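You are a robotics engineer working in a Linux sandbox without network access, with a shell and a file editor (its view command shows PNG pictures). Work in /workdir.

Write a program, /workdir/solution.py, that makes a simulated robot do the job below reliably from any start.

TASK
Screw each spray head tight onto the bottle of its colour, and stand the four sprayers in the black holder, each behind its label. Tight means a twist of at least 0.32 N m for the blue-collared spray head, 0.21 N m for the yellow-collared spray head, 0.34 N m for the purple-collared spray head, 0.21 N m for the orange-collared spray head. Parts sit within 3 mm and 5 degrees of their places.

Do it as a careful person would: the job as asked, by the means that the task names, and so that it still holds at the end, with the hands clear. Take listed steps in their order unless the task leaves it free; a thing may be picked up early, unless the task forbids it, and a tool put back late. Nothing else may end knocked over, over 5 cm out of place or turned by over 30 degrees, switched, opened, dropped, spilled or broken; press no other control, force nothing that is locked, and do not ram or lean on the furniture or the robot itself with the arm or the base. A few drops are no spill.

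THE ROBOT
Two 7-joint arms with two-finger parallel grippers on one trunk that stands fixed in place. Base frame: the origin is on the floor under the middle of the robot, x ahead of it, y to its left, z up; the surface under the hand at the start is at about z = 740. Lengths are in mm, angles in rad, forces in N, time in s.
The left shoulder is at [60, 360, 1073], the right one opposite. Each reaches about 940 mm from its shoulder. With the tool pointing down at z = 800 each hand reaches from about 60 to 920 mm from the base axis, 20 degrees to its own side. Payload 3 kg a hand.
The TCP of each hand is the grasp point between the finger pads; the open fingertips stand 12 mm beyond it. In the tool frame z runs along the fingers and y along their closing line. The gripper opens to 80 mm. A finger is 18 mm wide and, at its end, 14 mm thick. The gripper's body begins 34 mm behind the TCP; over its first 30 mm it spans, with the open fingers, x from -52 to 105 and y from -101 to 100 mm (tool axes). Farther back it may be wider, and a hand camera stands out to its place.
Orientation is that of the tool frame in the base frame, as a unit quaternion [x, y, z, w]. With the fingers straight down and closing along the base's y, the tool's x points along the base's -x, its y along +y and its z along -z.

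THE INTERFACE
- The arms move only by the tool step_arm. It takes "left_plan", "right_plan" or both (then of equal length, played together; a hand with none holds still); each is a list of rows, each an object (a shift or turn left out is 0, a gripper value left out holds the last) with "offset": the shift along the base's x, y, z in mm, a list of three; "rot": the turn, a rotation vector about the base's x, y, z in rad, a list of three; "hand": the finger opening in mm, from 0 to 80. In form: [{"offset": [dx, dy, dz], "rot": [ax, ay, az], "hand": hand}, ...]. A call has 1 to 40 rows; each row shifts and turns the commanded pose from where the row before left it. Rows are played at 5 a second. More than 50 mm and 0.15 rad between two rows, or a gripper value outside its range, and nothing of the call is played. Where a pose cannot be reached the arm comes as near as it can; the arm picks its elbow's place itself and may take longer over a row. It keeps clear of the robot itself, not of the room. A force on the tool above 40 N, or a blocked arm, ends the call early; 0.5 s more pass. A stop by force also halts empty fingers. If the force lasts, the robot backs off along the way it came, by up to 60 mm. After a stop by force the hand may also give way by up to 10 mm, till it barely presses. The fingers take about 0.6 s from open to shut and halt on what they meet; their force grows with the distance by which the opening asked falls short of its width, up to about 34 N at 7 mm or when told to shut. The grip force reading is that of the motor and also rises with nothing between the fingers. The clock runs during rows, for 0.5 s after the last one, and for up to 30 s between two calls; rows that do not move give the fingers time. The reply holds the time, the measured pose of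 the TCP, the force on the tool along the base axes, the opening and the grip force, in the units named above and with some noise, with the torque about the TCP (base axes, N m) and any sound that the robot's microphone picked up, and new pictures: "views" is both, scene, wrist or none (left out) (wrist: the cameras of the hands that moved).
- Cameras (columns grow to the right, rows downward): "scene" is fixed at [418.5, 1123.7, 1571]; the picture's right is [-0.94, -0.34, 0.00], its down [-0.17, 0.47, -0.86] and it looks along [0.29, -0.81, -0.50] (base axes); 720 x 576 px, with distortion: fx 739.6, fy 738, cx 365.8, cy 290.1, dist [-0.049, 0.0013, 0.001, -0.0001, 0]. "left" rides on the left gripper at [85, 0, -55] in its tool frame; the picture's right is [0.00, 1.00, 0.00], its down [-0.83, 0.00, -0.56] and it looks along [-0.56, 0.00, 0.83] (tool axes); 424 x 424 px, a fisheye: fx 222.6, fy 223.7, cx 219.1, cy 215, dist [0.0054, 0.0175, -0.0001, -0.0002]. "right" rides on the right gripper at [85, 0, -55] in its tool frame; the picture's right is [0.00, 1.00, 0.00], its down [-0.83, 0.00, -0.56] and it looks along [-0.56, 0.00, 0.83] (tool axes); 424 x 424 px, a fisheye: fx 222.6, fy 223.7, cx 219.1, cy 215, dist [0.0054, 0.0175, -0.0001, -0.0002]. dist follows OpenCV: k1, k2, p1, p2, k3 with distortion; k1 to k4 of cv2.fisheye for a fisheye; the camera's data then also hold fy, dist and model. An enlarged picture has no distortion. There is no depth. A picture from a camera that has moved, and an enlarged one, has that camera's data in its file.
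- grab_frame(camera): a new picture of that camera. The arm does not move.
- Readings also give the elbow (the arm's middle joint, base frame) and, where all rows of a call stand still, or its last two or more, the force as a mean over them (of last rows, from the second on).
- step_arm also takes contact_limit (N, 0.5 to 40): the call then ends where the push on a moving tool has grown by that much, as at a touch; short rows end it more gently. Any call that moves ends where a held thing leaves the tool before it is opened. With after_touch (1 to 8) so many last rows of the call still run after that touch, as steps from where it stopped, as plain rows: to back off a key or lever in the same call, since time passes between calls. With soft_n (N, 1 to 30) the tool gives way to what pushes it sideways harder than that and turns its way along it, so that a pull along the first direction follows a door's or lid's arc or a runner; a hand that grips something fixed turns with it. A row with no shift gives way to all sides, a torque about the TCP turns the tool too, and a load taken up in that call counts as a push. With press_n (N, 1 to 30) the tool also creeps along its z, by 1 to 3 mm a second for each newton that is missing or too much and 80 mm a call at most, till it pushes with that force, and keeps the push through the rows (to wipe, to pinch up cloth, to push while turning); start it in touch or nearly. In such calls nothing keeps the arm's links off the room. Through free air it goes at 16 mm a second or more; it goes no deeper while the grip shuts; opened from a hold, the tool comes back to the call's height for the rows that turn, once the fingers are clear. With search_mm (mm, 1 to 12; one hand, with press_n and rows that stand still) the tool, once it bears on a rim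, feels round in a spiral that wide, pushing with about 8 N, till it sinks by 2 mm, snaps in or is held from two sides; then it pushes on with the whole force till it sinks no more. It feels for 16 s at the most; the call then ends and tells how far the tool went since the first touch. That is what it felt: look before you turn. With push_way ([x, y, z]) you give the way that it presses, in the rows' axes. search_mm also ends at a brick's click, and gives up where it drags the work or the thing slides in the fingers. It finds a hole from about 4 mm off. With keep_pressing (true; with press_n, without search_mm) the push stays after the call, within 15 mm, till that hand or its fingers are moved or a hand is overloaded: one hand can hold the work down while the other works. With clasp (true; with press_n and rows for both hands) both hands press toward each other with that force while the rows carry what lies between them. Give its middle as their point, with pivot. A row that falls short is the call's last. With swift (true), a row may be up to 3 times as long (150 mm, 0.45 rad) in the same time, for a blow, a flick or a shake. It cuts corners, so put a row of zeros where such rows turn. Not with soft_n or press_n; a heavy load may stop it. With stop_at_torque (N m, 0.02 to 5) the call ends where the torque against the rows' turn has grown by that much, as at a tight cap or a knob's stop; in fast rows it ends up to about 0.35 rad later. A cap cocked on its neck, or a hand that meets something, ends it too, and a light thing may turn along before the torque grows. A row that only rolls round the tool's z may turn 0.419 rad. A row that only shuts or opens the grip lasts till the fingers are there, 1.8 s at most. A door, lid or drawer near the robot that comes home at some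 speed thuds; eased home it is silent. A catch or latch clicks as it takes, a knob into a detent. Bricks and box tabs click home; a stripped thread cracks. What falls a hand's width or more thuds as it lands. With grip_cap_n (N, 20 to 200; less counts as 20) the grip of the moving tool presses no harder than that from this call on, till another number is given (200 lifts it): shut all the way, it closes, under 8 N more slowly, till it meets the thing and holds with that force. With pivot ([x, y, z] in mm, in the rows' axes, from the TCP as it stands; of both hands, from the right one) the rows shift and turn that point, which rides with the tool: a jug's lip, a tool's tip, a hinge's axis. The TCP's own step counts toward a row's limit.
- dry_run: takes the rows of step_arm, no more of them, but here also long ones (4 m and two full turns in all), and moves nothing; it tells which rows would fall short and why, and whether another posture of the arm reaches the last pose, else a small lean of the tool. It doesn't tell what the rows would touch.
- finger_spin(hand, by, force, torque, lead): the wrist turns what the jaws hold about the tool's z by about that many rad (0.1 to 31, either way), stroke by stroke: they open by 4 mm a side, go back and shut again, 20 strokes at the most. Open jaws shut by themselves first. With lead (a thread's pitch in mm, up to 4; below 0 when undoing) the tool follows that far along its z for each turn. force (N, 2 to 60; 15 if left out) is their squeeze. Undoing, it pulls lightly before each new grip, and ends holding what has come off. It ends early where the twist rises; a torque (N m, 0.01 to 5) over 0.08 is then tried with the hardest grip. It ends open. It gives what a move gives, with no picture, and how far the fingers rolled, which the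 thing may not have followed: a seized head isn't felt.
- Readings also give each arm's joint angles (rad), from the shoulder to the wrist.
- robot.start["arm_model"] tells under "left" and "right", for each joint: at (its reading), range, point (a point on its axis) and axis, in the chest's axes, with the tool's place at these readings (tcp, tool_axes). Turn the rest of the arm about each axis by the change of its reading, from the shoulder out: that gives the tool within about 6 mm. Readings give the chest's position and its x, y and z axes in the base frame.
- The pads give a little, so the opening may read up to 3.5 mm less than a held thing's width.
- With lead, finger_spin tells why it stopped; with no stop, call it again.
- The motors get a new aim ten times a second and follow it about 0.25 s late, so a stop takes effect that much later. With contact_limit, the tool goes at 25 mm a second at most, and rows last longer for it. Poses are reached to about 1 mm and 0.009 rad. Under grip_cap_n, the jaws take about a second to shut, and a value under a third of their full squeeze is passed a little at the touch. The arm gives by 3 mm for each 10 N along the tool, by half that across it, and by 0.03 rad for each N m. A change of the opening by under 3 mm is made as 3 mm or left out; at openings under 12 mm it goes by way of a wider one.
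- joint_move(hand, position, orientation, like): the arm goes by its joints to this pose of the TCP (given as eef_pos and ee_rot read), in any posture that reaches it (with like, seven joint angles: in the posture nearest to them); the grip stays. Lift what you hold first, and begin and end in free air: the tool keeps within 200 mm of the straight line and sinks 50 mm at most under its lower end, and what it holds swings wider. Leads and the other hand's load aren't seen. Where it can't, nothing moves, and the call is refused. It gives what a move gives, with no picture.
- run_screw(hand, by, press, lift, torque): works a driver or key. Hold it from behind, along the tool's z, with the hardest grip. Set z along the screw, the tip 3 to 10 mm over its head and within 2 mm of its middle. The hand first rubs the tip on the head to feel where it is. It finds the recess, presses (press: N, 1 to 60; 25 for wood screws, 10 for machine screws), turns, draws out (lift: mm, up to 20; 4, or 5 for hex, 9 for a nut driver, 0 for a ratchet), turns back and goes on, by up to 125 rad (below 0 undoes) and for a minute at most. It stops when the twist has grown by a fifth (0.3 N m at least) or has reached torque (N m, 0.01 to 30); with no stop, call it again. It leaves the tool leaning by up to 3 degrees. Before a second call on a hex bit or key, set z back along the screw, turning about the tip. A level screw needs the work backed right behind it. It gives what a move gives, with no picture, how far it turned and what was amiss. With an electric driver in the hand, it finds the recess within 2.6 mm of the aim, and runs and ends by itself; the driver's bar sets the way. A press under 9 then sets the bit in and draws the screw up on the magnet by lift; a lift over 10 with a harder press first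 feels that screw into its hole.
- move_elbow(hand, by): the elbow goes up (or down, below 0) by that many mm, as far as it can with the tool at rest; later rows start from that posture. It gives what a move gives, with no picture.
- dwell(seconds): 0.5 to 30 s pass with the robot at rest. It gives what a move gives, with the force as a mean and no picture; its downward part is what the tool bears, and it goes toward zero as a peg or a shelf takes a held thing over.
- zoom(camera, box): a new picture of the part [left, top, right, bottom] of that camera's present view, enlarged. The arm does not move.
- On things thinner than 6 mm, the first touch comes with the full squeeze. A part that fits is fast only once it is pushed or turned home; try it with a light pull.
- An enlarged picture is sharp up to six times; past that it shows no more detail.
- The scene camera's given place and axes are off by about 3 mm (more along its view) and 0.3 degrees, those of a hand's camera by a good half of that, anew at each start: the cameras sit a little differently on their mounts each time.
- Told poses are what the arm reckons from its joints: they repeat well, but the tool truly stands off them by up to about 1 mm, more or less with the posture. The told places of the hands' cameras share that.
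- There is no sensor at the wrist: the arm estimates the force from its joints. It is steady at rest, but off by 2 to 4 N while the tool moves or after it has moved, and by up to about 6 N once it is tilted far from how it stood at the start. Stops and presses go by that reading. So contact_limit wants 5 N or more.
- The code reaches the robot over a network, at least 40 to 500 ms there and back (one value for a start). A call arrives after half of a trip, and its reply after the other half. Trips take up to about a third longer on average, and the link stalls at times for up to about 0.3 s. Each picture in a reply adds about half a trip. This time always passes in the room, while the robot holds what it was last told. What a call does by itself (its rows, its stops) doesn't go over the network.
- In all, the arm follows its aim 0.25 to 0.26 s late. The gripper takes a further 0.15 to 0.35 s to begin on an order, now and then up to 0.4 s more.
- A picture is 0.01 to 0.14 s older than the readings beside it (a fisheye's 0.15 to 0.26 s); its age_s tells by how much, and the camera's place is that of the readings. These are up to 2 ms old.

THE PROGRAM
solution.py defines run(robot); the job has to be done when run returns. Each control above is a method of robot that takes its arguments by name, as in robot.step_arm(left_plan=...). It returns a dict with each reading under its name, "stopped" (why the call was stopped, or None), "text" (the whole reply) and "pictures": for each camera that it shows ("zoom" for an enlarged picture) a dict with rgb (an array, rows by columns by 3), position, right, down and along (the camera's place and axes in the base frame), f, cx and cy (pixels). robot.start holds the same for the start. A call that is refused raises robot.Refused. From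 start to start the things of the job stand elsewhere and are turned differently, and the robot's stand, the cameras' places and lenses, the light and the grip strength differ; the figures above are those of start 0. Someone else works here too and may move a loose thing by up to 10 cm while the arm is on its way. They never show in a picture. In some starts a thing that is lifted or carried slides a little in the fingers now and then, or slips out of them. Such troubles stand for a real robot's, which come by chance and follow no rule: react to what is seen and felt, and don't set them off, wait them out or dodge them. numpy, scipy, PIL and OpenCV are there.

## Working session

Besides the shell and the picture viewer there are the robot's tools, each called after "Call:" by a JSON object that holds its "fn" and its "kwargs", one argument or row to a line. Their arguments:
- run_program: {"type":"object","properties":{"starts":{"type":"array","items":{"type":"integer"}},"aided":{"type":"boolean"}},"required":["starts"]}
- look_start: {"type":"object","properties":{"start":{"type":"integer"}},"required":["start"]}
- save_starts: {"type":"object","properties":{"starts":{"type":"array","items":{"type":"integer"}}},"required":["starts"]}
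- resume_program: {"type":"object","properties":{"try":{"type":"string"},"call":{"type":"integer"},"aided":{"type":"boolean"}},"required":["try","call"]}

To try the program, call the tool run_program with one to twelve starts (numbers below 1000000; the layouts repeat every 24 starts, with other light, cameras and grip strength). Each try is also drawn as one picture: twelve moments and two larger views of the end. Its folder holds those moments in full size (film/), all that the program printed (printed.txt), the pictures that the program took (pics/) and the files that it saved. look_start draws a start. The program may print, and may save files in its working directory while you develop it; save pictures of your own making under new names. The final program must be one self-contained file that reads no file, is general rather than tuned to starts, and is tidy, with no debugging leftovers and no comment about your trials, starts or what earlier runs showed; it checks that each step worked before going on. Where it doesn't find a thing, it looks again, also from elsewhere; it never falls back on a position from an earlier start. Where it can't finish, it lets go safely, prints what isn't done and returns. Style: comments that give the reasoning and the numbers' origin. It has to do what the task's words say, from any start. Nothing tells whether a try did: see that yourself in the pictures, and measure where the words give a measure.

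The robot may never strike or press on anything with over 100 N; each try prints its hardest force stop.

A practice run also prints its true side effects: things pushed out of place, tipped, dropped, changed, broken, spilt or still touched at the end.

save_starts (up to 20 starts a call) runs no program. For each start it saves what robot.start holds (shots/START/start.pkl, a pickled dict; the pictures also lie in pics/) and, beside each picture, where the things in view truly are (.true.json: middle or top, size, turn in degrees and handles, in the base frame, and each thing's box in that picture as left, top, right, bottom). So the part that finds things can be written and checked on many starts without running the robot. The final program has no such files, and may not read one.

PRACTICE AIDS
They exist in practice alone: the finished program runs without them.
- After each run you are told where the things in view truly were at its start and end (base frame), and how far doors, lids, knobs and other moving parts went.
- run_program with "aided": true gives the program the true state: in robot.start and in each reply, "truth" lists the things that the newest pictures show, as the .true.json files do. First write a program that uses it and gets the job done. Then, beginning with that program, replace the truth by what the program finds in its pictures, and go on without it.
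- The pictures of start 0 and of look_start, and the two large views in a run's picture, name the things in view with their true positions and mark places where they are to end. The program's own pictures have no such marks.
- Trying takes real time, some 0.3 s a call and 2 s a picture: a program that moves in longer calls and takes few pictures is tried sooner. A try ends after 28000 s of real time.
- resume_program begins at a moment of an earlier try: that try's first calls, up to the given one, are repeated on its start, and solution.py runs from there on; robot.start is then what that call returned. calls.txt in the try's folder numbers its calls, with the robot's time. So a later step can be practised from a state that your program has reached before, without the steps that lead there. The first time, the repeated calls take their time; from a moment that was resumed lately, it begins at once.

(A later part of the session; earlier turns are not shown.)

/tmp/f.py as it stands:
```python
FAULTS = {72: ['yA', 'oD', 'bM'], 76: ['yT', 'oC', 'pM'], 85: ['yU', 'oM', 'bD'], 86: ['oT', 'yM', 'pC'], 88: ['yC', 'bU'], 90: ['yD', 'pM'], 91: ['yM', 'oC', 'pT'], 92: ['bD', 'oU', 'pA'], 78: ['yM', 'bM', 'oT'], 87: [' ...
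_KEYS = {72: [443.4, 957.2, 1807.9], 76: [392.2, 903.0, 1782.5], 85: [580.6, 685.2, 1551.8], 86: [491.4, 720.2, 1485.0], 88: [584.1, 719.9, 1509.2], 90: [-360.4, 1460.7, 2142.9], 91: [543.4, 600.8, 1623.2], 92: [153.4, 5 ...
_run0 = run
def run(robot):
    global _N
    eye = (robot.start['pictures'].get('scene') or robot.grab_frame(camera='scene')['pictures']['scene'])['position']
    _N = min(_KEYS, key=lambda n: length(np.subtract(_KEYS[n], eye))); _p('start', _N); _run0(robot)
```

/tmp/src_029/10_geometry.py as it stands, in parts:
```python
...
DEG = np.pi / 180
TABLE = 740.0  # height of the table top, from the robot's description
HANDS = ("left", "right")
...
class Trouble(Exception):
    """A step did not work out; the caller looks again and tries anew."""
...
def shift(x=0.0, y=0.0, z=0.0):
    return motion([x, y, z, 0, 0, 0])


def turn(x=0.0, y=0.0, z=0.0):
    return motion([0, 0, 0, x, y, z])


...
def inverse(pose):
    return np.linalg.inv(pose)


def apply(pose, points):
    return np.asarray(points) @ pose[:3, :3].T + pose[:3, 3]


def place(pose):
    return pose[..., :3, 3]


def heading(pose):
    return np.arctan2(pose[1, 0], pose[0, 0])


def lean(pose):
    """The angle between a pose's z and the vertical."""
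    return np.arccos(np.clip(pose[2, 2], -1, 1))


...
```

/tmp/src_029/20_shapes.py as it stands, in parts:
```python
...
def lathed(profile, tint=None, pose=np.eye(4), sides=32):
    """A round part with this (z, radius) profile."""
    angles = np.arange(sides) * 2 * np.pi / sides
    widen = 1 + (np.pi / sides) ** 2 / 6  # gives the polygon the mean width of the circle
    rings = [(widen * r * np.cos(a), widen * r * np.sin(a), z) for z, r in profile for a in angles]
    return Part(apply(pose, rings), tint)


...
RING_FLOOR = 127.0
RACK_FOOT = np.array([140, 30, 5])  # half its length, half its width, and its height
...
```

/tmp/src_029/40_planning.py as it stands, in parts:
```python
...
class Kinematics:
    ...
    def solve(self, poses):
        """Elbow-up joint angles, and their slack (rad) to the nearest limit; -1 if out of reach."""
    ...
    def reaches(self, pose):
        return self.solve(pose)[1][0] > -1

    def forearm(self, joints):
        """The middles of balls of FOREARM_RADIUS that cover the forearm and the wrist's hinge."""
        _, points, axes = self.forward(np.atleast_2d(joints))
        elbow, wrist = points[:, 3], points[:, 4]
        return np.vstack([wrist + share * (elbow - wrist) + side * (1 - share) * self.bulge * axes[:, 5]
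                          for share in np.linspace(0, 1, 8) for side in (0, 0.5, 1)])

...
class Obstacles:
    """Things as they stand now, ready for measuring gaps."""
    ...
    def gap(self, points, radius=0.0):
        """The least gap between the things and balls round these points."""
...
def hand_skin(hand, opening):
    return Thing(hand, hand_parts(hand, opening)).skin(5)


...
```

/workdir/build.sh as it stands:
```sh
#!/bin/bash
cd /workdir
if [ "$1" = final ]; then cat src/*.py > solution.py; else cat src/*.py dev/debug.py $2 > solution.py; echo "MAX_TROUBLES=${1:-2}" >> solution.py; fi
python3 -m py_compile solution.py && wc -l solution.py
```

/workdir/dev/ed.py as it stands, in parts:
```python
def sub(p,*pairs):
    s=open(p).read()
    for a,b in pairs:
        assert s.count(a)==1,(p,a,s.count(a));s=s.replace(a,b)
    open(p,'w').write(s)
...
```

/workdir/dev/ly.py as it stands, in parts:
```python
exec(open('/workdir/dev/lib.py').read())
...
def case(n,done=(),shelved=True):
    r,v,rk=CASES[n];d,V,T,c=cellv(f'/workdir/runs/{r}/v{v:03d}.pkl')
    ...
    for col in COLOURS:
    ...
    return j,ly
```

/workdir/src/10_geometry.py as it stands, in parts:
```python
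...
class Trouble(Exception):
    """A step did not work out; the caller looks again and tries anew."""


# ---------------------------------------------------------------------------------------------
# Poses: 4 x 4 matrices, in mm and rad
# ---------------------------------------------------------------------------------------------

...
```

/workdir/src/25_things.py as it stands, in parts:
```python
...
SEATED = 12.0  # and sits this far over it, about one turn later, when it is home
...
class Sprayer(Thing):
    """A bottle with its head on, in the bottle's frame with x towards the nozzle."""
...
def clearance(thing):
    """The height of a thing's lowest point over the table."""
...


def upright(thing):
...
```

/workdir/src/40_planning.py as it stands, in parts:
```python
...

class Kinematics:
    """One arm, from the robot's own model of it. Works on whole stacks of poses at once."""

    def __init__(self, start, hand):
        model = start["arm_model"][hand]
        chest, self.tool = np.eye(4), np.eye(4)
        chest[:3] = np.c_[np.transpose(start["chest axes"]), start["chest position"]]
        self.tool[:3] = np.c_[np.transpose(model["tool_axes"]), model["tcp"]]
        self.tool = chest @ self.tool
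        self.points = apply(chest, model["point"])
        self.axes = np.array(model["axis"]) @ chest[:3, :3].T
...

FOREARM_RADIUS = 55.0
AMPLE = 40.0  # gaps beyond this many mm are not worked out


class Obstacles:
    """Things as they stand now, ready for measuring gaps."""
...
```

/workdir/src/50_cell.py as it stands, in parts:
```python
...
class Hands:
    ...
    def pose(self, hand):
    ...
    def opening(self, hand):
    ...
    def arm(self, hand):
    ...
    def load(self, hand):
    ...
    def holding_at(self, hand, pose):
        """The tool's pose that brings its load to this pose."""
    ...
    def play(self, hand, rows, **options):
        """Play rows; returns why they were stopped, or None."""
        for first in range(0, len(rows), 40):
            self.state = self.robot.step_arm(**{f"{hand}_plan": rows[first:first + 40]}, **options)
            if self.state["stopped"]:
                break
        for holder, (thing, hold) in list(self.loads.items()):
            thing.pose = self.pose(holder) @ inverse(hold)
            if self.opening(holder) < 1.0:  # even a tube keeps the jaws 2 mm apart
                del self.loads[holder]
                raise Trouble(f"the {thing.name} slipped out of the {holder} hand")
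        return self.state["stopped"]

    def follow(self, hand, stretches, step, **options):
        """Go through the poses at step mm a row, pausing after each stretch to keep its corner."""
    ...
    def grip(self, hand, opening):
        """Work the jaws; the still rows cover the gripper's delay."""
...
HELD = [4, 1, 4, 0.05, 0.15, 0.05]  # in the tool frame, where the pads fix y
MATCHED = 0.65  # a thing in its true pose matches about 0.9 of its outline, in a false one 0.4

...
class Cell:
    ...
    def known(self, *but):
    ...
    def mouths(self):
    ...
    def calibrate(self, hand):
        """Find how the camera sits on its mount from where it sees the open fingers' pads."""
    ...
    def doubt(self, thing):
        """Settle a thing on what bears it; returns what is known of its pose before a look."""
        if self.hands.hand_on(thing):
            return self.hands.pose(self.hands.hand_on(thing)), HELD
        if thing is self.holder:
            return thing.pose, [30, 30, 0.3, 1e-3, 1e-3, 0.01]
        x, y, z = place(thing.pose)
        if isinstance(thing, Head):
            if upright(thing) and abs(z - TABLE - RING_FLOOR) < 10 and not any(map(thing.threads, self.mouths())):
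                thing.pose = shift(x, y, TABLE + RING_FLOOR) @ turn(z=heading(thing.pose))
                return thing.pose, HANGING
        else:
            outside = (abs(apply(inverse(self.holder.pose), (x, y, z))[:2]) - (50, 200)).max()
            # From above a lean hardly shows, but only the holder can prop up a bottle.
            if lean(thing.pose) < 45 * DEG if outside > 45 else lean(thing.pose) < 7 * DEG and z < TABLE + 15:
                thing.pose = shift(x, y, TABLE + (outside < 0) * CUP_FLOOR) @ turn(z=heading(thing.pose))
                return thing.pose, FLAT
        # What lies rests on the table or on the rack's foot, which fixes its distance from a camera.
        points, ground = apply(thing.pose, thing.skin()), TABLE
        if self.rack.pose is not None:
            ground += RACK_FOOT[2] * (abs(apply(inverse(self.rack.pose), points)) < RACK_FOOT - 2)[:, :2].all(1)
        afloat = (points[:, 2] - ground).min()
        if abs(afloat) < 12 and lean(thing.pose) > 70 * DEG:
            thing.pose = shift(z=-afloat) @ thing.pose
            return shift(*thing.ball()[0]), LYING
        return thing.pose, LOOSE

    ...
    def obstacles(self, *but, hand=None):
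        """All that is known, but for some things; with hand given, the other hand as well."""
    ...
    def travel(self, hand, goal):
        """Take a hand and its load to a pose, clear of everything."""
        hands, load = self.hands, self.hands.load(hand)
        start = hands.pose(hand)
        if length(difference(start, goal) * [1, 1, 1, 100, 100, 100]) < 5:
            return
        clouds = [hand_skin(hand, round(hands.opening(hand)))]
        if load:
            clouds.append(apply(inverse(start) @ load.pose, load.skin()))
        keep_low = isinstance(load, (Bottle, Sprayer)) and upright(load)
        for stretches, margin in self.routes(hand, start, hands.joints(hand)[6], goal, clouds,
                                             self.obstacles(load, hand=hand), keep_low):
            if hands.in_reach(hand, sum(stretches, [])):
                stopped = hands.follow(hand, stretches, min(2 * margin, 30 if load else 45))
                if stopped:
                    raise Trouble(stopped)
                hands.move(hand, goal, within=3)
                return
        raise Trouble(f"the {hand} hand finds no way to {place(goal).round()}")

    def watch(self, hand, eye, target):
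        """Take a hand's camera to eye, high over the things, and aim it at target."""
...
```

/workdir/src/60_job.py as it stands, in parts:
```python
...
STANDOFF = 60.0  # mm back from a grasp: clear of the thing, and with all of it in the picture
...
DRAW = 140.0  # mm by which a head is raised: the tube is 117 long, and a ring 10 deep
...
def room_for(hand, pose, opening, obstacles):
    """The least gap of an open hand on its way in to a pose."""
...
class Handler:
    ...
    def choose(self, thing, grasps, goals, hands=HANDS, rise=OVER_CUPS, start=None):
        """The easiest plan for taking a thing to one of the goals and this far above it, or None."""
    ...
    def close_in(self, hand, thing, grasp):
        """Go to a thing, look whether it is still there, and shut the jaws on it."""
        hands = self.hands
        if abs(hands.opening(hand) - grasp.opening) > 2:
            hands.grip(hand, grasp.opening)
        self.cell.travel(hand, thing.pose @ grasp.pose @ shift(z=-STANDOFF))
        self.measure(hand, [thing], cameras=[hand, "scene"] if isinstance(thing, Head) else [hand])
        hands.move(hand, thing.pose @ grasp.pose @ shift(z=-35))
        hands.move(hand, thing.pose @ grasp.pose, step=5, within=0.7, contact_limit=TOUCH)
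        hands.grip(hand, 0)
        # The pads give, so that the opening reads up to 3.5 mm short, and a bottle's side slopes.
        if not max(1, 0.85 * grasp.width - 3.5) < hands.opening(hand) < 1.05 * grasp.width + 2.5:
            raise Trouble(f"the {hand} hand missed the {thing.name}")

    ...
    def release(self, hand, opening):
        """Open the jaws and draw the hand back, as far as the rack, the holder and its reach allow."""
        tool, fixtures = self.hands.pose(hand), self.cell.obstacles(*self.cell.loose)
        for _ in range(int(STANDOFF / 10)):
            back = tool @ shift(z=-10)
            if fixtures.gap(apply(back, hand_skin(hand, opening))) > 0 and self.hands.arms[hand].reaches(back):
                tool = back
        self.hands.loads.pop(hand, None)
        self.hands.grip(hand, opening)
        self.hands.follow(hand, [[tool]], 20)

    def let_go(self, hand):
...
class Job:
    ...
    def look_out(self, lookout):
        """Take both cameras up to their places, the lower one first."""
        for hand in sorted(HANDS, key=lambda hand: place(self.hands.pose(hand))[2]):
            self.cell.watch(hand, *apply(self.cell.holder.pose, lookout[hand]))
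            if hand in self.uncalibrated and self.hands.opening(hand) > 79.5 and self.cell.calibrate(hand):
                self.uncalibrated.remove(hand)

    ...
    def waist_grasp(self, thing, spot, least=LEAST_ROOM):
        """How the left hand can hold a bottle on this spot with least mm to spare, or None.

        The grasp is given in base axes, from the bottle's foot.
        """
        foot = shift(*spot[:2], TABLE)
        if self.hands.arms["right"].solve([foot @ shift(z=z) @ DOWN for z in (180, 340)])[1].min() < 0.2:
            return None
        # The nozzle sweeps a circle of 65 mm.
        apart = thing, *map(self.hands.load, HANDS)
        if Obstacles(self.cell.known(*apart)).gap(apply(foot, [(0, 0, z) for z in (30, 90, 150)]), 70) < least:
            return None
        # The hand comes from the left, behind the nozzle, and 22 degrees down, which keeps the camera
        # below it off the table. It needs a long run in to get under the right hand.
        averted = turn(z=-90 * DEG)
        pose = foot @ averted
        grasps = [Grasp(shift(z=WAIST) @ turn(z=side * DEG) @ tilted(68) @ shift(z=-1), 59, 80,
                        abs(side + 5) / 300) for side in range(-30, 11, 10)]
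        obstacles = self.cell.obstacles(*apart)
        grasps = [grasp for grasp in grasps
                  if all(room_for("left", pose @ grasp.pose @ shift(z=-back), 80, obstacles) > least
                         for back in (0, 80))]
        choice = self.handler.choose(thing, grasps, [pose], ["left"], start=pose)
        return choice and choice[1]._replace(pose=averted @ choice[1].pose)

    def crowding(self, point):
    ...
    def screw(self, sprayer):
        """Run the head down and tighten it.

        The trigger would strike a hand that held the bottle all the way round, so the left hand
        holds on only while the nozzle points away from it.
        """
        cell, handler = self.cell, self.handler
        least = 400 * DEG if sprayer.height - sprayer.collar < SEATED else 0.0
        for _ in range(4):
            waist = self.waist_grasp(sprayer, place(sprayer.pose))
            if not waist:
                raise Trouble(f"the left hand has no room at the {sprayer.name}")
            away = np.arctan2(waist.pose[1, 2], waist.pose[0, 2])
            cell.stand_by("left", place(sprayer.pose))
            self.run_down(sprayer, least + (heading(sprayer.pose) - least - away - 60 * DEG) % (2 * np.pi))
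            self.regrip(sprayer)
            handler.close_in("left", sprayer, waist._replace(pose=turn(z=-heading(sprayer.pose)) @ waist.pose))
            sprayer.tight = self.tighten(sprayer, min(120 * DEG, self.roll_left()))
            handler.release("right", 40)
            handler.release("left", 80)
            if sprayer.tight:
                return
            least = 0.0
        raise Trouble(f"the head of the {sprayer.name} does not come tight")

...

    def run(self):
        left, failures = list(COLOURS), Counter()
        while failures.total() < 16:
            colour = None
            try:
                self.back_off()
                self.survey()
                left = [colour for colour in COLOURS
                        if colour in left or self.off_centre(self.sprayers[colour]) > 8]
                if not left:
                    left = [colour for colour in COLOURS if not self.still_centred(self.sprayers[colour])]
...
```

```bash
cd /workdir && grep -n "" runs/032_start87/trace.txt | tail -n 75 | cut -c1-210
```

```text
155:   v49 c428 l blue sprayer (767.3,163.0,3.9) a0 l0.0 q0.98 eb[0.3,-0.0,0.7] y-127 t0 eh[-1.0,0.0,0.4] y-179 t0 | holder (767.0,12.7,-0.2) a-0 l0.1 q0.92
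156:   DONE blue sprayer off 0.30
157:[878s c428] back_off
158:[878s c428] survey
159:      slow plan_next 37s
160:[889s c435] transfer purple bottle
161:   v50 c441 l purple bottle (931.2,145.2,-0.0) a-4 l0.0 q0.94 eb[-0.8,0.2,0.7] y-16 t0
162:   grip purple bottle l [931.7,145.5,137.3] w26.2 F[-2.1,-0.3,-3.5] tilt 35 [0.3, 1.3, -0.2, 0.7, 0.4, 0.6, -0.4]
163:   v51 c450 l purple bottle (529.9,130.9,12.3) a-150 l0.7 q0.96 eb[0.6,0.4,0.1] y-162 t0
164:   lower True l [532.3,132.6,137.5] w26.2 F[-2.1,0.6,-1.4] (532.1,132.7,-0.1) a-150 l0.1
165:   v52 c455 l purple bottle (532.5,132.8,-0.1) a-149 l0.0 q0.97 eb[-0.5,-0.2,0.6] y-162 t0
166:[964s c455] mount purple
167:[964s c455] fetch purple head purple bottle
168:   unwind l [516.1,413.5,422.4] w56.3 F[-2.5,-0.6,-1.0] [-0.7, -0.3, 0.3, 2.2, 0.6, 1.4, -1.9] [-0.0, -0.3, -0.3, 2.2, 0.4, 1.3, -1.8]
169:   v53 c462 r purple head (672.4,-302.7,127.1) a90 l0.6 q0.95 eh[-0.8,-0.8,0.2] y-90 t0
170:   grip purple head r [672.9,-302.8,179.3] w14.3 F[-0.8,-0.8,0.1] tilt 1 [0.3, 0.4, -0.2, 2.0, 0.1, 0.8, -1.6]
171:   v54 c472 r purple head (526.0,131.8,282.2) a0 l1.1 q0.97 eh[-0.9,-0.1,0.8] y-180 t1 | purple bottle (532.3,133.3,-0.1) a-152 l0.0 q0.96 eb[-0.8,0.3,0.7] y-162 t0
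172:[1008s c475] FAULT Dp (531.1,133.3,171.7) a-0 l0.3
173:[1010s c476] TROUBLE the purple head slipped out of the right hand < mount feed move follow _fplay play
174:[1010s c476] back_off
175:[1010s c476] survey
176:   v55 c487 find True purple head (529.4,134.2,139.1) a-0 l0.5 q0.97 eh[-1.2,0.1,1.0] y180 t0
177:      slow plan_next 32s
178:[1019s c487] mount purple
179:[1019s c487] fetch purple head purple bottle
180:   v56 c494 r purple head (531.0,133.3,137.0) a-1 l2.2 q0.87 eh[1.7,-0.9,-0.3] y180 t0
181:   grip purple head r [529.4,133.2,188.8] w14.3 F[-1.0,-1.4,-0.1] tilt 2 [0.9, 0.5, -0.1, 1.7, 0.0, 0.9, 0.8]
182:   v57 c503 r purple head (526.0,133.1,283.9) a1 l2.3 q0.97 eh[-1.4,0.1,1.3] y-180 t2 | purple bottle (532.2,133.0,-0.1) a-153 l0.0 q0.95 eb[-0.8,0.0,0.7] y-162 t0
183:   v58 c508 r purple head (532.8,133.7,147.7) a-0 l0.2 q0.96 eh[-0.4,-0.3,0.8] y180 t0 | purple bottle (532.5,132.8,-0.1) a-152 l0.0 q0.96 eb[-0.5,-0.2,0.7] y-162 t0
184:   lower True r [532.6,132.5,181.2] w14.3 F[-2.1,-1.4,0.9] (533.2,132.6,131.3) a-0 l0.2
185:[1096s c512] screw purple sprayer
186:   press 12 r [533.9,134.4,180.4] w14.3 F[-3.0,-2.5,18.9]  eb[1.0,0.9,-0.1] y-164 t0 eh[0.9,0.2,0.7] y119 t0
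187:   v59 c518 r purple sprayer (533.9,133.8,-0.0) a-61 l0.0 q0.90 eb[-0.1,-0.2,0.7] y-164 t0 eh[0.1,0.2,0.8] y119 t0
188:   grip purple sprayer r [534.2,133.8,183.0] w14.3 F[-0.5,-0.9,0.8] tilt 0 [0.6, 0.6, 0.2, 1.6, -0.2, 0.9, -1.2]
189:   press 26 r [535.7,136.5,181.1] w14.3 F[0.6,1.6,18.9]  eb[1.1,0.2,-2.2] y-173 t0 eh[1.3,-0.2,0.9] y-56 t0
190:   v60 c527 r purple sprayer (535.4,136.1,-0.1) a124 l0.0 q0.92 eb[-0.6,-0.9,0.7] y-173 t0 eh[0.2,-1.0,0.8] y-56 t0
191:   grip purple sprayer r [535.6,135.5,181.2] w14.3 F[-0.4,0.2,-0.5] tilt 0 [0.6, 0.6, 0.2, 1.6, -0.1, 0.9, -1.3]
192:   press 26 r [537.4,138.8,179.6] w14.3 F[0.6,-0.9,20.1]  eb[0.7,0.9,-0.9] y118 t0 eh[0.7,0.8,0.2] y124 t0
193:   v61 c536 r purple sprayer (537.7,137.2,-0.0) a-56 l0.0 q0.95 eb[-0.3,-0.8,0.7] y118 t0 eh[0.1,-0.6,0.5] y124 t0
194:   grip purple sprayer r [537.2,137.1,179.3] w14.3 F[0.1,0.1,0.2] tilt 0 [0.7, 0.6, 0.2, 1.6, -0.1, 0.9, -1.3]
195:   press 26 r [540.8,138.8,178.4] w14.3 F[-0.4,-3.2,20.0]  eb[0.6,0.7,-0.2] y-62 t0 eh[1.0,0.3,-0.4] y-56 t0
196:   v62 c545 r purple sprayer (540.4,138.5,-0.1) a123 l0.0 q0.92 eb[-0.6,-0.5,0.7] y-62 t0 eh[0.2,-0.5,0.4] y-56 t0
197:   grip purple sprayer r [540.2,138.9,179.2] w14.3 F[0.0,-0.1,0.4] tilt 0 [0.7, 0.6, 0.2, 1.6, -0.1, 0.9, -1.3]
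198:   press 24 r [542.6,139.5,178.1] w14.3 F[-1.3,-3.3,21.6]  eb[1.4,0.1,-0.4] y136 t0 eh[1.0,-0.6,-0.5] y141 t0
199:   v63 c556 r purple sprayer (541.8,139.6,-0.0) a-39 l0.0 q0.93 eb[-0.2,-0.4,0.7] y136 t0 eh[-0.2,-0.8,0.5] y141 t0
200:   grip purple sprayer r [541.3,139.6,179.6] w14.3 F[-0.5,-0.3,1.0] tilt 0 [0.6, 0.6, 0.2, 1.6, -0.1, 0.9, -1.6]
201:   v64 c564 l purple sprayer (541.4,139.3,0.3) a-38 l0.0 q0.98 eb[0.4,-0.7,0.1] y136 t0 eh[-0.5,-0.0,0.8] y142 t0
202:   grip purple sprayer l [542.0,140.9,95.6] w59.5 F[-1.6,-0.5,-1.9] tilt 68 [0.1, 0.6, -0.0, 2.1, 1.4, 1.3, -2.7]
203:      tw -0.20 r0.15 l0.55 w14.3 59.5 F[-0.6, -0.3, -0.5] [136.0, 142.0]
204:      tw 0.04 r0.37 l0.29 w14.3 59.5 F[-0.3, -0.5, 0.4] [136.0, 139.0]
205:      tw 0.09 r0.46 l0.28 w14.3 59.5 F[-0.3, -0.4, 1.0] [136.0, 136.0]
206:      tw 0.18 r0.53 l0.18 w14.3 59.5 F[-0.1, 0.3, 0.1] [136.0, 133.0]
207:      tw 0.21 r0.5 l0.09 w14.3 59.5 F[-1.7, 0.5, 0.8] [135.0, 130.0]
208:      tw 0.27 r0.59 l0.05 w14.3 59.5 F[-0.7, -1.2, -0.6] [135.0, 128.0]
209:      tw 0.23 r0.48 l0.02 w14.7 61.2 F[-2.0, 0.2, 1.3] [135.0, 125.0]
210:      tw 0.24 r0.47 l-0.02 w14.7 61.6 F[-0.5, 0.6, 0.9] [135.0, 124.0]
211:      tw 0.33 r0.57 l-0.1 w15.0 61.6 F[0.0, -0.1, -0.1] [135.0, 122.0]
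212:      tw 0.06 r0.28 l0.16 w15.0 59.1 F[-0.9, 1.6, -1.1] [134.0, 119.0]
213:      tw 0.32 r0.58 l-0.06 w15.0 59.1 F[-1.3, 0.6, -0.5] [133.0, 116.0]
214:      tw 0.33 r0.59 l-0.07 w15.4 58.8 F[-0.9, 0.2, 0.2] [132.0, 114.0]
215:[1259s c582] shelve purple sprayer
216:[1259s c582] TROUBLE no hand can take the purple sprayer to its cup < <module> run run run make shelve
217:[1259s c582] back_off
218:[1264s c584] survey
219:[1264s c584] TROUBLE the left hand finds no way to [ 600.  232. 1106.] < run run survey look_out watch travel
220:[1264s c584] back_off
221:[1267s c586] survey
222:[1267s c586] TROUBLE the left hand finds no way to [ 600.  232. 1106.] < run run survey look_out watch travel
223:[1267s c586] back_off
224:[1271s c588] survey
225:[1271s c588] TROUBLE the left hand finds no way to [ 600.  232. 1106.] < run run survey look_out watch travel
226:[1271s c588] back_off
227:[1274s c590] survey
228:[1274s c590] TROUBLE the left hand finds no way to [ 600.  232. 1106.] < run run survey look_out watch travel
229:[1274s c590] end real 1603s cpu 289s
```

```bash
cd /workdir && cat dev/fault.py dev/mkf.py dev/ed.py dev/plan.py dev/tw.py
```

```text
# ---- fault injection (development only): the program itself lets go at awkward moments ----
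import os, re
def _near(j, t, P):
    b = j.bottles[t.name.split()[0]]
    return length((place(P) - place(b.pose))[:2]) < 10
def _hx(j, P): return place(inverse(j.cell.holder.pose) @ P)[0]
def _moved(j, h, P): return length((place(P) - place(j.handler.origins[h]))[:2])
_PRED = dict(
    A=lambda j, h, t, P: isinstance(t, Head) and P[2, 3] > TABLE + 262,
    B=lambda j, h, t, P: isinstance(t, Head) and _moved(j, h, P) > 120,
    C=lambda j, h, t, P: isinstance(t, Head) and _near(j, t, P) and P[2, 3] < TABLE + 237,
    D=lambda j, h, t, P: isinstance(t, Head) and _near(j, t, P) and P[2, 3] < TABLE + 175,
    E=lambda j, h, t, P: isinstance(t, Sprayer) and P[2, 3] > TABLE + 44,
    F=lambda j, h, t, P: isinstance(t, Sprayer) and _hx(j, P) > -60,
    G=lambda j, h, t, P: isinstance(t, Sprayer) and _hx(j, P) > -25,
    H=lambda j, h, t, P: isinstance(t, Bottle) and P[2, 3] > TABLE + 40 and _moved(j, h, P) > 30,
    T=lambda j, h, t, P: isinstance(t, Bottle) and _moved(j, h, P) > 150 and _hx(j, P) < -130,
    U=lambda j, h, t, P: isinstance(t, Sprayer) and t.tight and _moved(j, h, P) > 15,
    L=lambda j, h, t, P: isinstance(t, Head) and not upright(t) and P[2, 3] > TABLE + 90,
    M=lambda j, h, t, P: isinstance(t, Head) and _moved(j, h, P) > 30,
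    K=lambda j, h, t, P: isinstance(t, Bottle) and P[2, 3] > TABLE + 40,
)
_play = Hands.play
def _fplay(self, hand, rows, **k):
    t = self.load(hand); todo = FAULTS.get(_N, [])
    if t and 'press_n' not in k:
        pose = self.pose(hand)
        for i, r in enumerate(rows):
            pose = advanced(pose, np.r_[r.get('offset', [0, 0, 0]), r.get('rot', [0, 0, 0])])
            for f in todo:
                if t.name[0] == f[0] and (f[1] not in 'TU' or upright(t)) and _PRED[f[1]](_S['job'], hand, t, pose @ inverse(self.loads[hand][1])):
                    todo.remove(f); _play(self, hand, rows[:i + 1], **k)
                    if f[1] in 'TU': _play(self, hand, [{'offset': [0, 0, 5], 'rot': [0.1 * (1 if _N % 2 else -1), 0, 0]}] * 6)
                    _p(_now(), 'FAULT', f[::-1], _d(t.pose))
                    return _play(self, hand, [{'hand': self.opening(hand) + 8}, {}, {}, {'hand': 0.0}, {}, {}])
    return _play(self, hand, rows, **k)
Hands.play = _fplay
# usage: mkf.py "{start: [faults]}"  -> python text that identifies the start by its scene camera (needs shots/START)
import sys,pickle,numpy as np
F=eval(sys.argv[1])
K={n:np.round(pickle.load(open(f'/workdir/shots/{n}/start.pkl','rb'))['pictures']['scene']['position'],1).tolist() for n in F}
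print('FAULTS =',F);print('_KEYS =',K)
print('''_run0 = run
def run(robot):
    global _N
    eye = (robot.start['pictures'].get('scene') or robot.grab_frame(camera='scene')['pictures']['scene'])['position']
    _N = min(_KEYS, key=lambda n: length(np.subtract(_KEYS[n], eye))); _p('start', _N); _run0(robot)''')
def sub(p,*pairs):
    s=open(p).read()
    for a,b in pairs:
        assert s.count(a)==1,(p,a,s.count(a));s=s.replace(a,b)
    open(p,'w').write(s)
def cut(p,a,b,new):
    s=open(p).read();i=s.index(a);j=s.index(b,i) if b else len(s);open(p,'w').write(s[:i]+new+s[j:])
G,S,T,V,P,C,J=['/workdir/src/'+n+'.py' for n in ('10_geometry','20_shapes','25_things','30_vision','40_planning','50_cell','60_job')]
# offline: plan the whole job from the true start places
exec(open('/workdir/dev/ly.py').read())
from multiprocessing import Pool
RK={0:(708,-252),9:(708,-252),17:(708,-252),8:(708,-202),22:(708,-202),23:(708,-202),7:(708,-352),1:(658,-552),2:(608,-502),6:(608,-502),12:(608,-602)}
def truejob(n):
    if n in CASES: return case(n)[0]
    j=Job(FakeRobot(n));c=j.cell;rk=RK.get(n,(708,-302));T={}
    for f in glob.glob(f'/workdir/shots/{n}/pics/*.true.json'):
        for t in json.load(open(f))['things']: T[t['name']]=t
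    c.rack.pose=shift(*rk,TABLE);c.room.pose=c.holder.pose=shift(rk[0]+60,rk[1]+315,TABLE);c.labels=['orange','purple','yellow','blue']
    for col in COLOURS:
        j.bottles[col].pose=shift(*T[col+' bottle']['centre'][:2],TABLE)
        t=T[col+'-collared spray head'];j.heads[col].pose=shift(*t['centre'])@turn(z=(t['yaw']+180)*DEG)@shift(-16.7,0,28)
    return j
def waist_way(j,s):
    w=j.waist_grasp(s,place(s.pose))
    if not w: return 'NOWAIST'
    away=np.arctan2(w.pose[1,2],w.pose[0,2]);foot=shift(*place(s.pose));s.pose=foot@turn(z=away+60*DEG);o=f'w{away/DEG:.0f}'
    tg=np.r_[place(foot)[:2],TABLE+120];st=gaze((min(tg[0],500),max(tg[1]+380,150),TABLE+430),tg)
    for g in shroud_grasps(s.collar):
        ob=Obstacles(j.cell.known()+[j.cell.room,Thing('right',hand_parts('right',14),s.pose@g.pose)])
        r=next(j.cell.routes('left',st,j.hands.arms['left'].solve(st)[0][0,6],foot@w.pose@shift(z=-STANDOFF),[hand_skin('left',80)],ob),None)
        o+=f'/{r and r[1]}'
    s.pose=foot@turn(z=away)
    return o
def one(n):
    j=truejob(n);c=j.cell;left=list(COLOURS);o=f'{n}:';t0=time.time()
    while left:
        try: col,tr=j.plan_next(j.in_order(left,Counter()))
        except Trouble: return o+' STUCK '+str(left)
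        b,h=j.bottles[col],j.heads[col];p=None
        for t,p in tr:
            t.pose=p.goal
            if t is not b: o+=f' ASIDE {t.name} {place(inverse(c.holder.pose)@t.pose)[:2].round()}'
        o+=f" | {col[0]} {p[0][0] if p else '-'}{place(inverse(c.holder.pose)@b.pose)[:2].round().astype(int).tolist()}"
        f=j.plan_fetching(h,b)
        if not f: h.pose=j.plan_freeing(h)[2];o+=' free';f=j.plan_fetching(h,b)
        o+=f' {f and f[0][0]}'
        s=j.sprayers[col]=Sprayer(col,b.pose);s.seat(SEATED);c.loose=[s]+[t for t in c.loose if t not in (b,h)]
        o+=' '+waist_way(j,s)
        def tr(t,hand,g,goal): t.pose=goal
        j.handler.transfer=tr;j.clear_corner(c.cup(col))
        p=j.plan_shelving(s);o+=f' {p and p[0][0]}{p and round(heading(p[2])/DEG)}';s.pose=p[2] if p else c.cup(col);left.remove(col)
    return o+f' {time.time()-t0:.0f}s'
if __name__=='__main__':
    for o in Pool(2).imap(one,list(map(int,sys.argv[1:])) or range(24)): print(o.replace(', ',','),flush=True)
import sys,re
for r in sys.argv[1:]:
    out=[]
    for l in open(f'/workdir/runs/{r}/trace.txt'):
        m=re.match(r' +tw (\S+) r(\S+) l(\S+) w(\S+) (\S+) F.*\] \[(.*)\]',l)
        if m:
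            y=[float(x) for x in m[6].split(',') if x.strip()]
            if not out: t0=float(m[1]);w0=m[5]
            out.append(f"{float(m[1])-t0:.2f}"[1:]+(f"@{(y[1]-y[0]+180)%360-180:.0f}" if len(y)==2 else ''));last=m
        elif out: print(r,name,' '.join(out[-16:]),f'n{len(out)} w{last[4]} {w0}>{last[5]}');out=[]
        if '] screw' in l: name=l.split()[3]
```

```bash
cd /workdir && python3 - <<'E'
exec(open('dev/ed.py').read())
sub(C,("""                del self.loads[holder]
""","""                del self.loads[holder]
                thing.pose = shift(z=-clearance(thing)) @ thing.pose  # the best guess till it is seen again
"""))
sub(J,('''        """Take both cameras up to their places, the lower one first."""
        for hand in sorted(HANDS, key=lambda hand: place(self.hands.pose(hand))[2]):
            self.cell.watch(hand, *apply(self.cell.holder.pose, lookout[hand]))
            if hand in self.uncalibrated and self.hands.opening(hand) > 79.5 and self.cell.calibrate(hand):
''','''        """Take both cameras up to their places; the lower one first, unless the other is in its way."""
        cell = self.cell
        lower, upper = sorted(HANDS, key=lambda hand: place(self.hands.pose(hand))[2])
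        with suppress(NoWay):
            cell.watch(lower, *apply(cell.holder.pose, lookout[lower]))
        for hand in (upper, lower):
            cell.watch(hand, *apply(cell.holder.pose, lookout[hand]))
            if hand in self.uncalibrated and self.hands.opening(hand) > 79.5 and cell.calibrate(hand):
'''))
sub(C,('raise Trouble(f"the {hand} hand finds no way','raise NoWay(f"the {hand} hand finds no way'))
sub(G,('''tries anew."""
''','''tries anew."""


class NoWay(Trouble):
    """A hand has not moved, for want of a clear way."""
'''))
E
cat src/*.py | awk 'length>110 {print length": "$0}'; cat src/*.py | awk 'length>100' | wc -l; python3 -m pyflakes --version; python3 --version
```

```text
113:         ball = lathed([(FOREARM_RADIUS * np.sin(a), FOREARM_RADIUS * np.cos(a)) for a in (-1.2, -0.4, 0.4, 1.2)],
114:             if upright(thing) and abs(z - TABLE - RING_FLOOR) < 10 and not any(map(thing.threads, self.mouths())):
112:             ground += RACK_FOOT[2] * (abs(apply(inverse(self.rack.pose), points)) < RACK_FOOT - 2)[:, :2].all(1)
111:         rooms = [(grasp, min(room_for(hand, start @ grasp.pose, grasp.opening, obstacles) for start in starts))
111:             if fixtures.gap(apply(back, hand_skin(hand, opening))) > 0 and self.hands.arms[hand].reaches(back):
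111:         if Obstacles(self.cell.known(*apart)).gap(apply(foot, [(0, 0, z) for z in (30, 90, 150)]), 70) < least:
113:         arm, seats, obstacles = self.hands.arms[hand], bottle.seats(), self.cell.obstacles(self.hands.load(hand))
115:                           [obstacles.gap(arm.forearm(posture), FOREARM_RADIUS) for posture in joints[:len(tools)]])
114:         sprayer = self.sprayers[colour] = Sprayer(colour, shift(*place(bottle.pose)) @ turn(z=heading(head.pose)))
111:             handler.close_in("left", sprayer, waist._replace(pose=turn(z=-heading(sprayer.pose)) @ waist.pose))
113:         return [self.sprayers[colour]] if colour in self.sprayers else [self.bottles[colour], self.heads[colour]]
118:         spots = apply(self.cell.holder.pose, [(x, y, 0) for x in range(-240, 130, 40) for y in range(280, -200, -40)])
96
Python 3.13.15
python3.13: No module named pyflakes
```

```bash
cd /workdir && python3 - <<'E'
exec(open('dev/ed.py').read())
sub(P,("""        ball = lathed([(FOREARM_RADIUS * np.sin(a), FOREARM_RADIUS * np.cos(a)) for a in (-1.2, -0.4, 0.4, 1.2)],
                      sides=8).corners
""","""        profile = [(np.sin(latitude), np.cos(latitude)) for latitude in (-1.2, -0.4, 0.4, 1.2)]
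        ball = FOREARM_RADIUS * lathed(profile, sides=8).corners
"""),
("""

FOREARM_RADIUS = 55.0
AMPLE = 40.0  # gaps beyond this many mm are not worked out
""",""),
("""
class Kinematics:
""","""
FOREARM_RADIUS = 55.0  # mm, as it shows in the scene camera's pictures
AMPLE = 40.0  # gaps beyond this many mm are not worked out


class Kinematics:
"""))
sub(C,("""            if upright(thing) and abs(z - TABLE - RING_FLOOR) < 10 and not any(map(thing.threads, self.mouths())):
""","""            in_bottle = any(map(thing.threads, self.mouths()))
            if upright(thing) and abs(z - TABLE - RING_FLOOR) < 10 and not in_bottle:
"""),
("""            ground += RACK_FOOT[2] * (abs(apply(inverse(self.rack.pose), points)) < RACK_FOOT - 2)[:, :2].all(1)
""","""            over_foot = (abs(apply(inverse(self.rack.pose), points)) < RACK_FOOT - 2)[:, :2].all(1)
            ground += RACK_FOOT[2] * over_foot
"""),
("""            if lean(thing.pose) < 45 * DEG if outside > 45 else lean(thing.pose) < 7 * DEG and z < TABLE + 15:
""","""            level = lean(thing.pose) < 7 * DEG and z < TABLE + 15
            if level or outside > 45 and lean(thing.pose) < 45 * DEG:
"""),
("matches about 0.9 of its outline, in a false one 0.4","matches nearly all of its outline, in a false one under half"))
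sub(J,("""        rooms = [(grasp, min(room_for(hand, start @ grasp.pose, grasp.opening, obstacles) for start in starts))
                 for grasp in grasps if (starts[0] @ grasp.pose)[2, 2] < 0.2]
""","""        rooms = [(grasp, min(room_for(hand, pose @ grasp.pose, grasp.opening, obstacles) for pose in starts))
                 for grasp in grasps if (starts[0] @ grasp.pose)[2, 2] < 0.2]  # none from below
"""),
("""        tool, fixtures = self.hands.pose(hand), self.cell.obstacles(*self.cell.loose)
        for _ in range(int(STANDOFF / 10)):
            back = tool @ shift(z=-10)
            if fixtures.gap(apply(back, hand_skin(hand, opening))) > 0 and self.hands.arms[hand].reaches(back):
                tool = back
        self.hands.loads.pop(hand, None)
        self.hands.grip(hand, opening)
        self.hands.follow(hand, [[tool]], 20)
""","""        hands = self.hands
        tool, fixtures = hands.pose(hand), self.cell.obstacles(*self.cell.loose)
        for _ in range(int(STANDOFF / 10)):
            back = tool @ shift(z=-10)
            if fixtures.gap(apply(back, hand_skin(hand, opening))) > 0 and hands.arms[hand].reaches(back):
                tool = back
        hands.loads.pop(hand, None)
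        hands.grip(hand, opening)
        hands.follow(hand, [[tool]], 20)
"""),
("""        # The nozzle sweeps a circle of 65 mm.
        apart = thing, *map(self.hands.load, HANDS)
        if Obstacles(self.cell.known(*apart)).gap(apply(foot, [(0, 0, z) for z in (30, 90, 150)]), 70) < least:
""","""        apart = thing, *map(self.hands.load, HANDS)
        axis = apply(foot, [(0, 0, z) for z in (30, 90, 150)])
        if Obstacles(self.cell.known(*apart)).gap(axis, 70) < least:  # the nozzle sweeps a circle of 65 mm
"""),
("""        arm, seats, obstacles = self.hands.arms[hand], bottle.seats(), self.cell.obstacles(self.hands.load(hand))
        tools = np.array([self.hands.holding_at(hand, seat) for seat in seats])
        joints, slack = arm.solve([tools, shift(z=DRAW) @ tools, tools @ shift(z=-STANDOFF)])
        room = np.minimum([room_for(hand, tool, 42, obstacles) for tool in tools],
                          [obstacles.gap(arm.forearm(posture), FOREARM_RADIUS) for posture in joints[:len(tools)]])
""","""        arm, obstacles = self.hands.arms[hand], self.cell.obstacles(self.hands.load(hand))
        seats = bottle.seats()
        tools = np.array([self.hands.holding_at(hand, seat) for seat in seats])
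        joints, slack = arm.solve([tools, shift(z=DRAW) @ tools, tools @ shift(z=-STANDOFF)])
        room = [min(room_for(hand, tool, 42, obstacles), obstacles.gap(arm.forearm(posture), FOREARM_RADIUS))
                for tool, posture in zip(tools, joints)]
"""),
("""        sprayer = self.sprayers[colour] = Sprayer(colour, shift(*place(bottle.pose)) @ turn(z=heading(head.pose)))
""","""        pose = shift(*place(bottle.pose)) @ turn(z=heading(head.pose))
        sprayer = self.sprayers[colour] = Sprayer(colour, pose)
"""),
("""            handler.close_in("left", sprayer, waist._replace(pose=turn(z=-heading(sprayer.pose)) @ waist.pose))
""","""            waist = waist._replace(pose=turn(z=-heading(sprayer.pose)) @ waist.pose)
            handler.close_in("left", sprayer, waist)
"""),
("""        return [self.sprayers[colour]] if colour in self.sprayers else [self.bottles[colour], self.heads[colour]]
""","""        if colour in self.sprayers:
            return [self.sprayers[colour]]
        return [self.bottles[colour], self.heads[colour]]
"""),
("""        spots = apply(self.cell.holder.pose, [(x, y, 0) for x in range(-240, 130, 40) for y in range(280, -200, -40)])
""","""        spots = apply(self.cell.holder.pose,
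                      [(x, y, 0) for x in range(-240, 130, 40) for y in range(280, -200, -40)])
"""),
("""        return choice and choice[1]._replace(pose=averted @ choice[1].pose)
""","""        return plan and plan.grasp._replace(pose=averted @ plan.grasp.pose)
"""),
("""        choice = self.handler.choose(thing, grasps, [pose]""","""        plan = self.handler.choose(thing, grasps, [pose]"""),
("""        least = 400 * DEG if sprayer.height - sprayer.collar < SEATED else 0.0
""","""        # The thread is about one turn long; once it is home, the bottle just turns along.
        least = 400 * DEG if sprayer.height - sprayer.collar < SEATED else 0.0
"""),
("""    def run(self):
        left,""","""    def run(self):
        \"\"\"Look, do the next colour, and so on, until all stand in their cups or trying again is no use.\"\"\"
        left,"""),
)
E
python3 dev/mkf.py "{78:['yM','bM'],86:['yM','pB'],91:['yM','oM'],87:['yB','pD'],88:['bB'],90:['oB','yC'],92:['yM','bE'],94:['pM','yG']}" > /tmp/f.py; ./build.sh 9 "dev/fault.py /tmp/f.py"; cat src/*.py | awk 'length>110 {print length": "$0}'
```

```text
2253 solution.py
```

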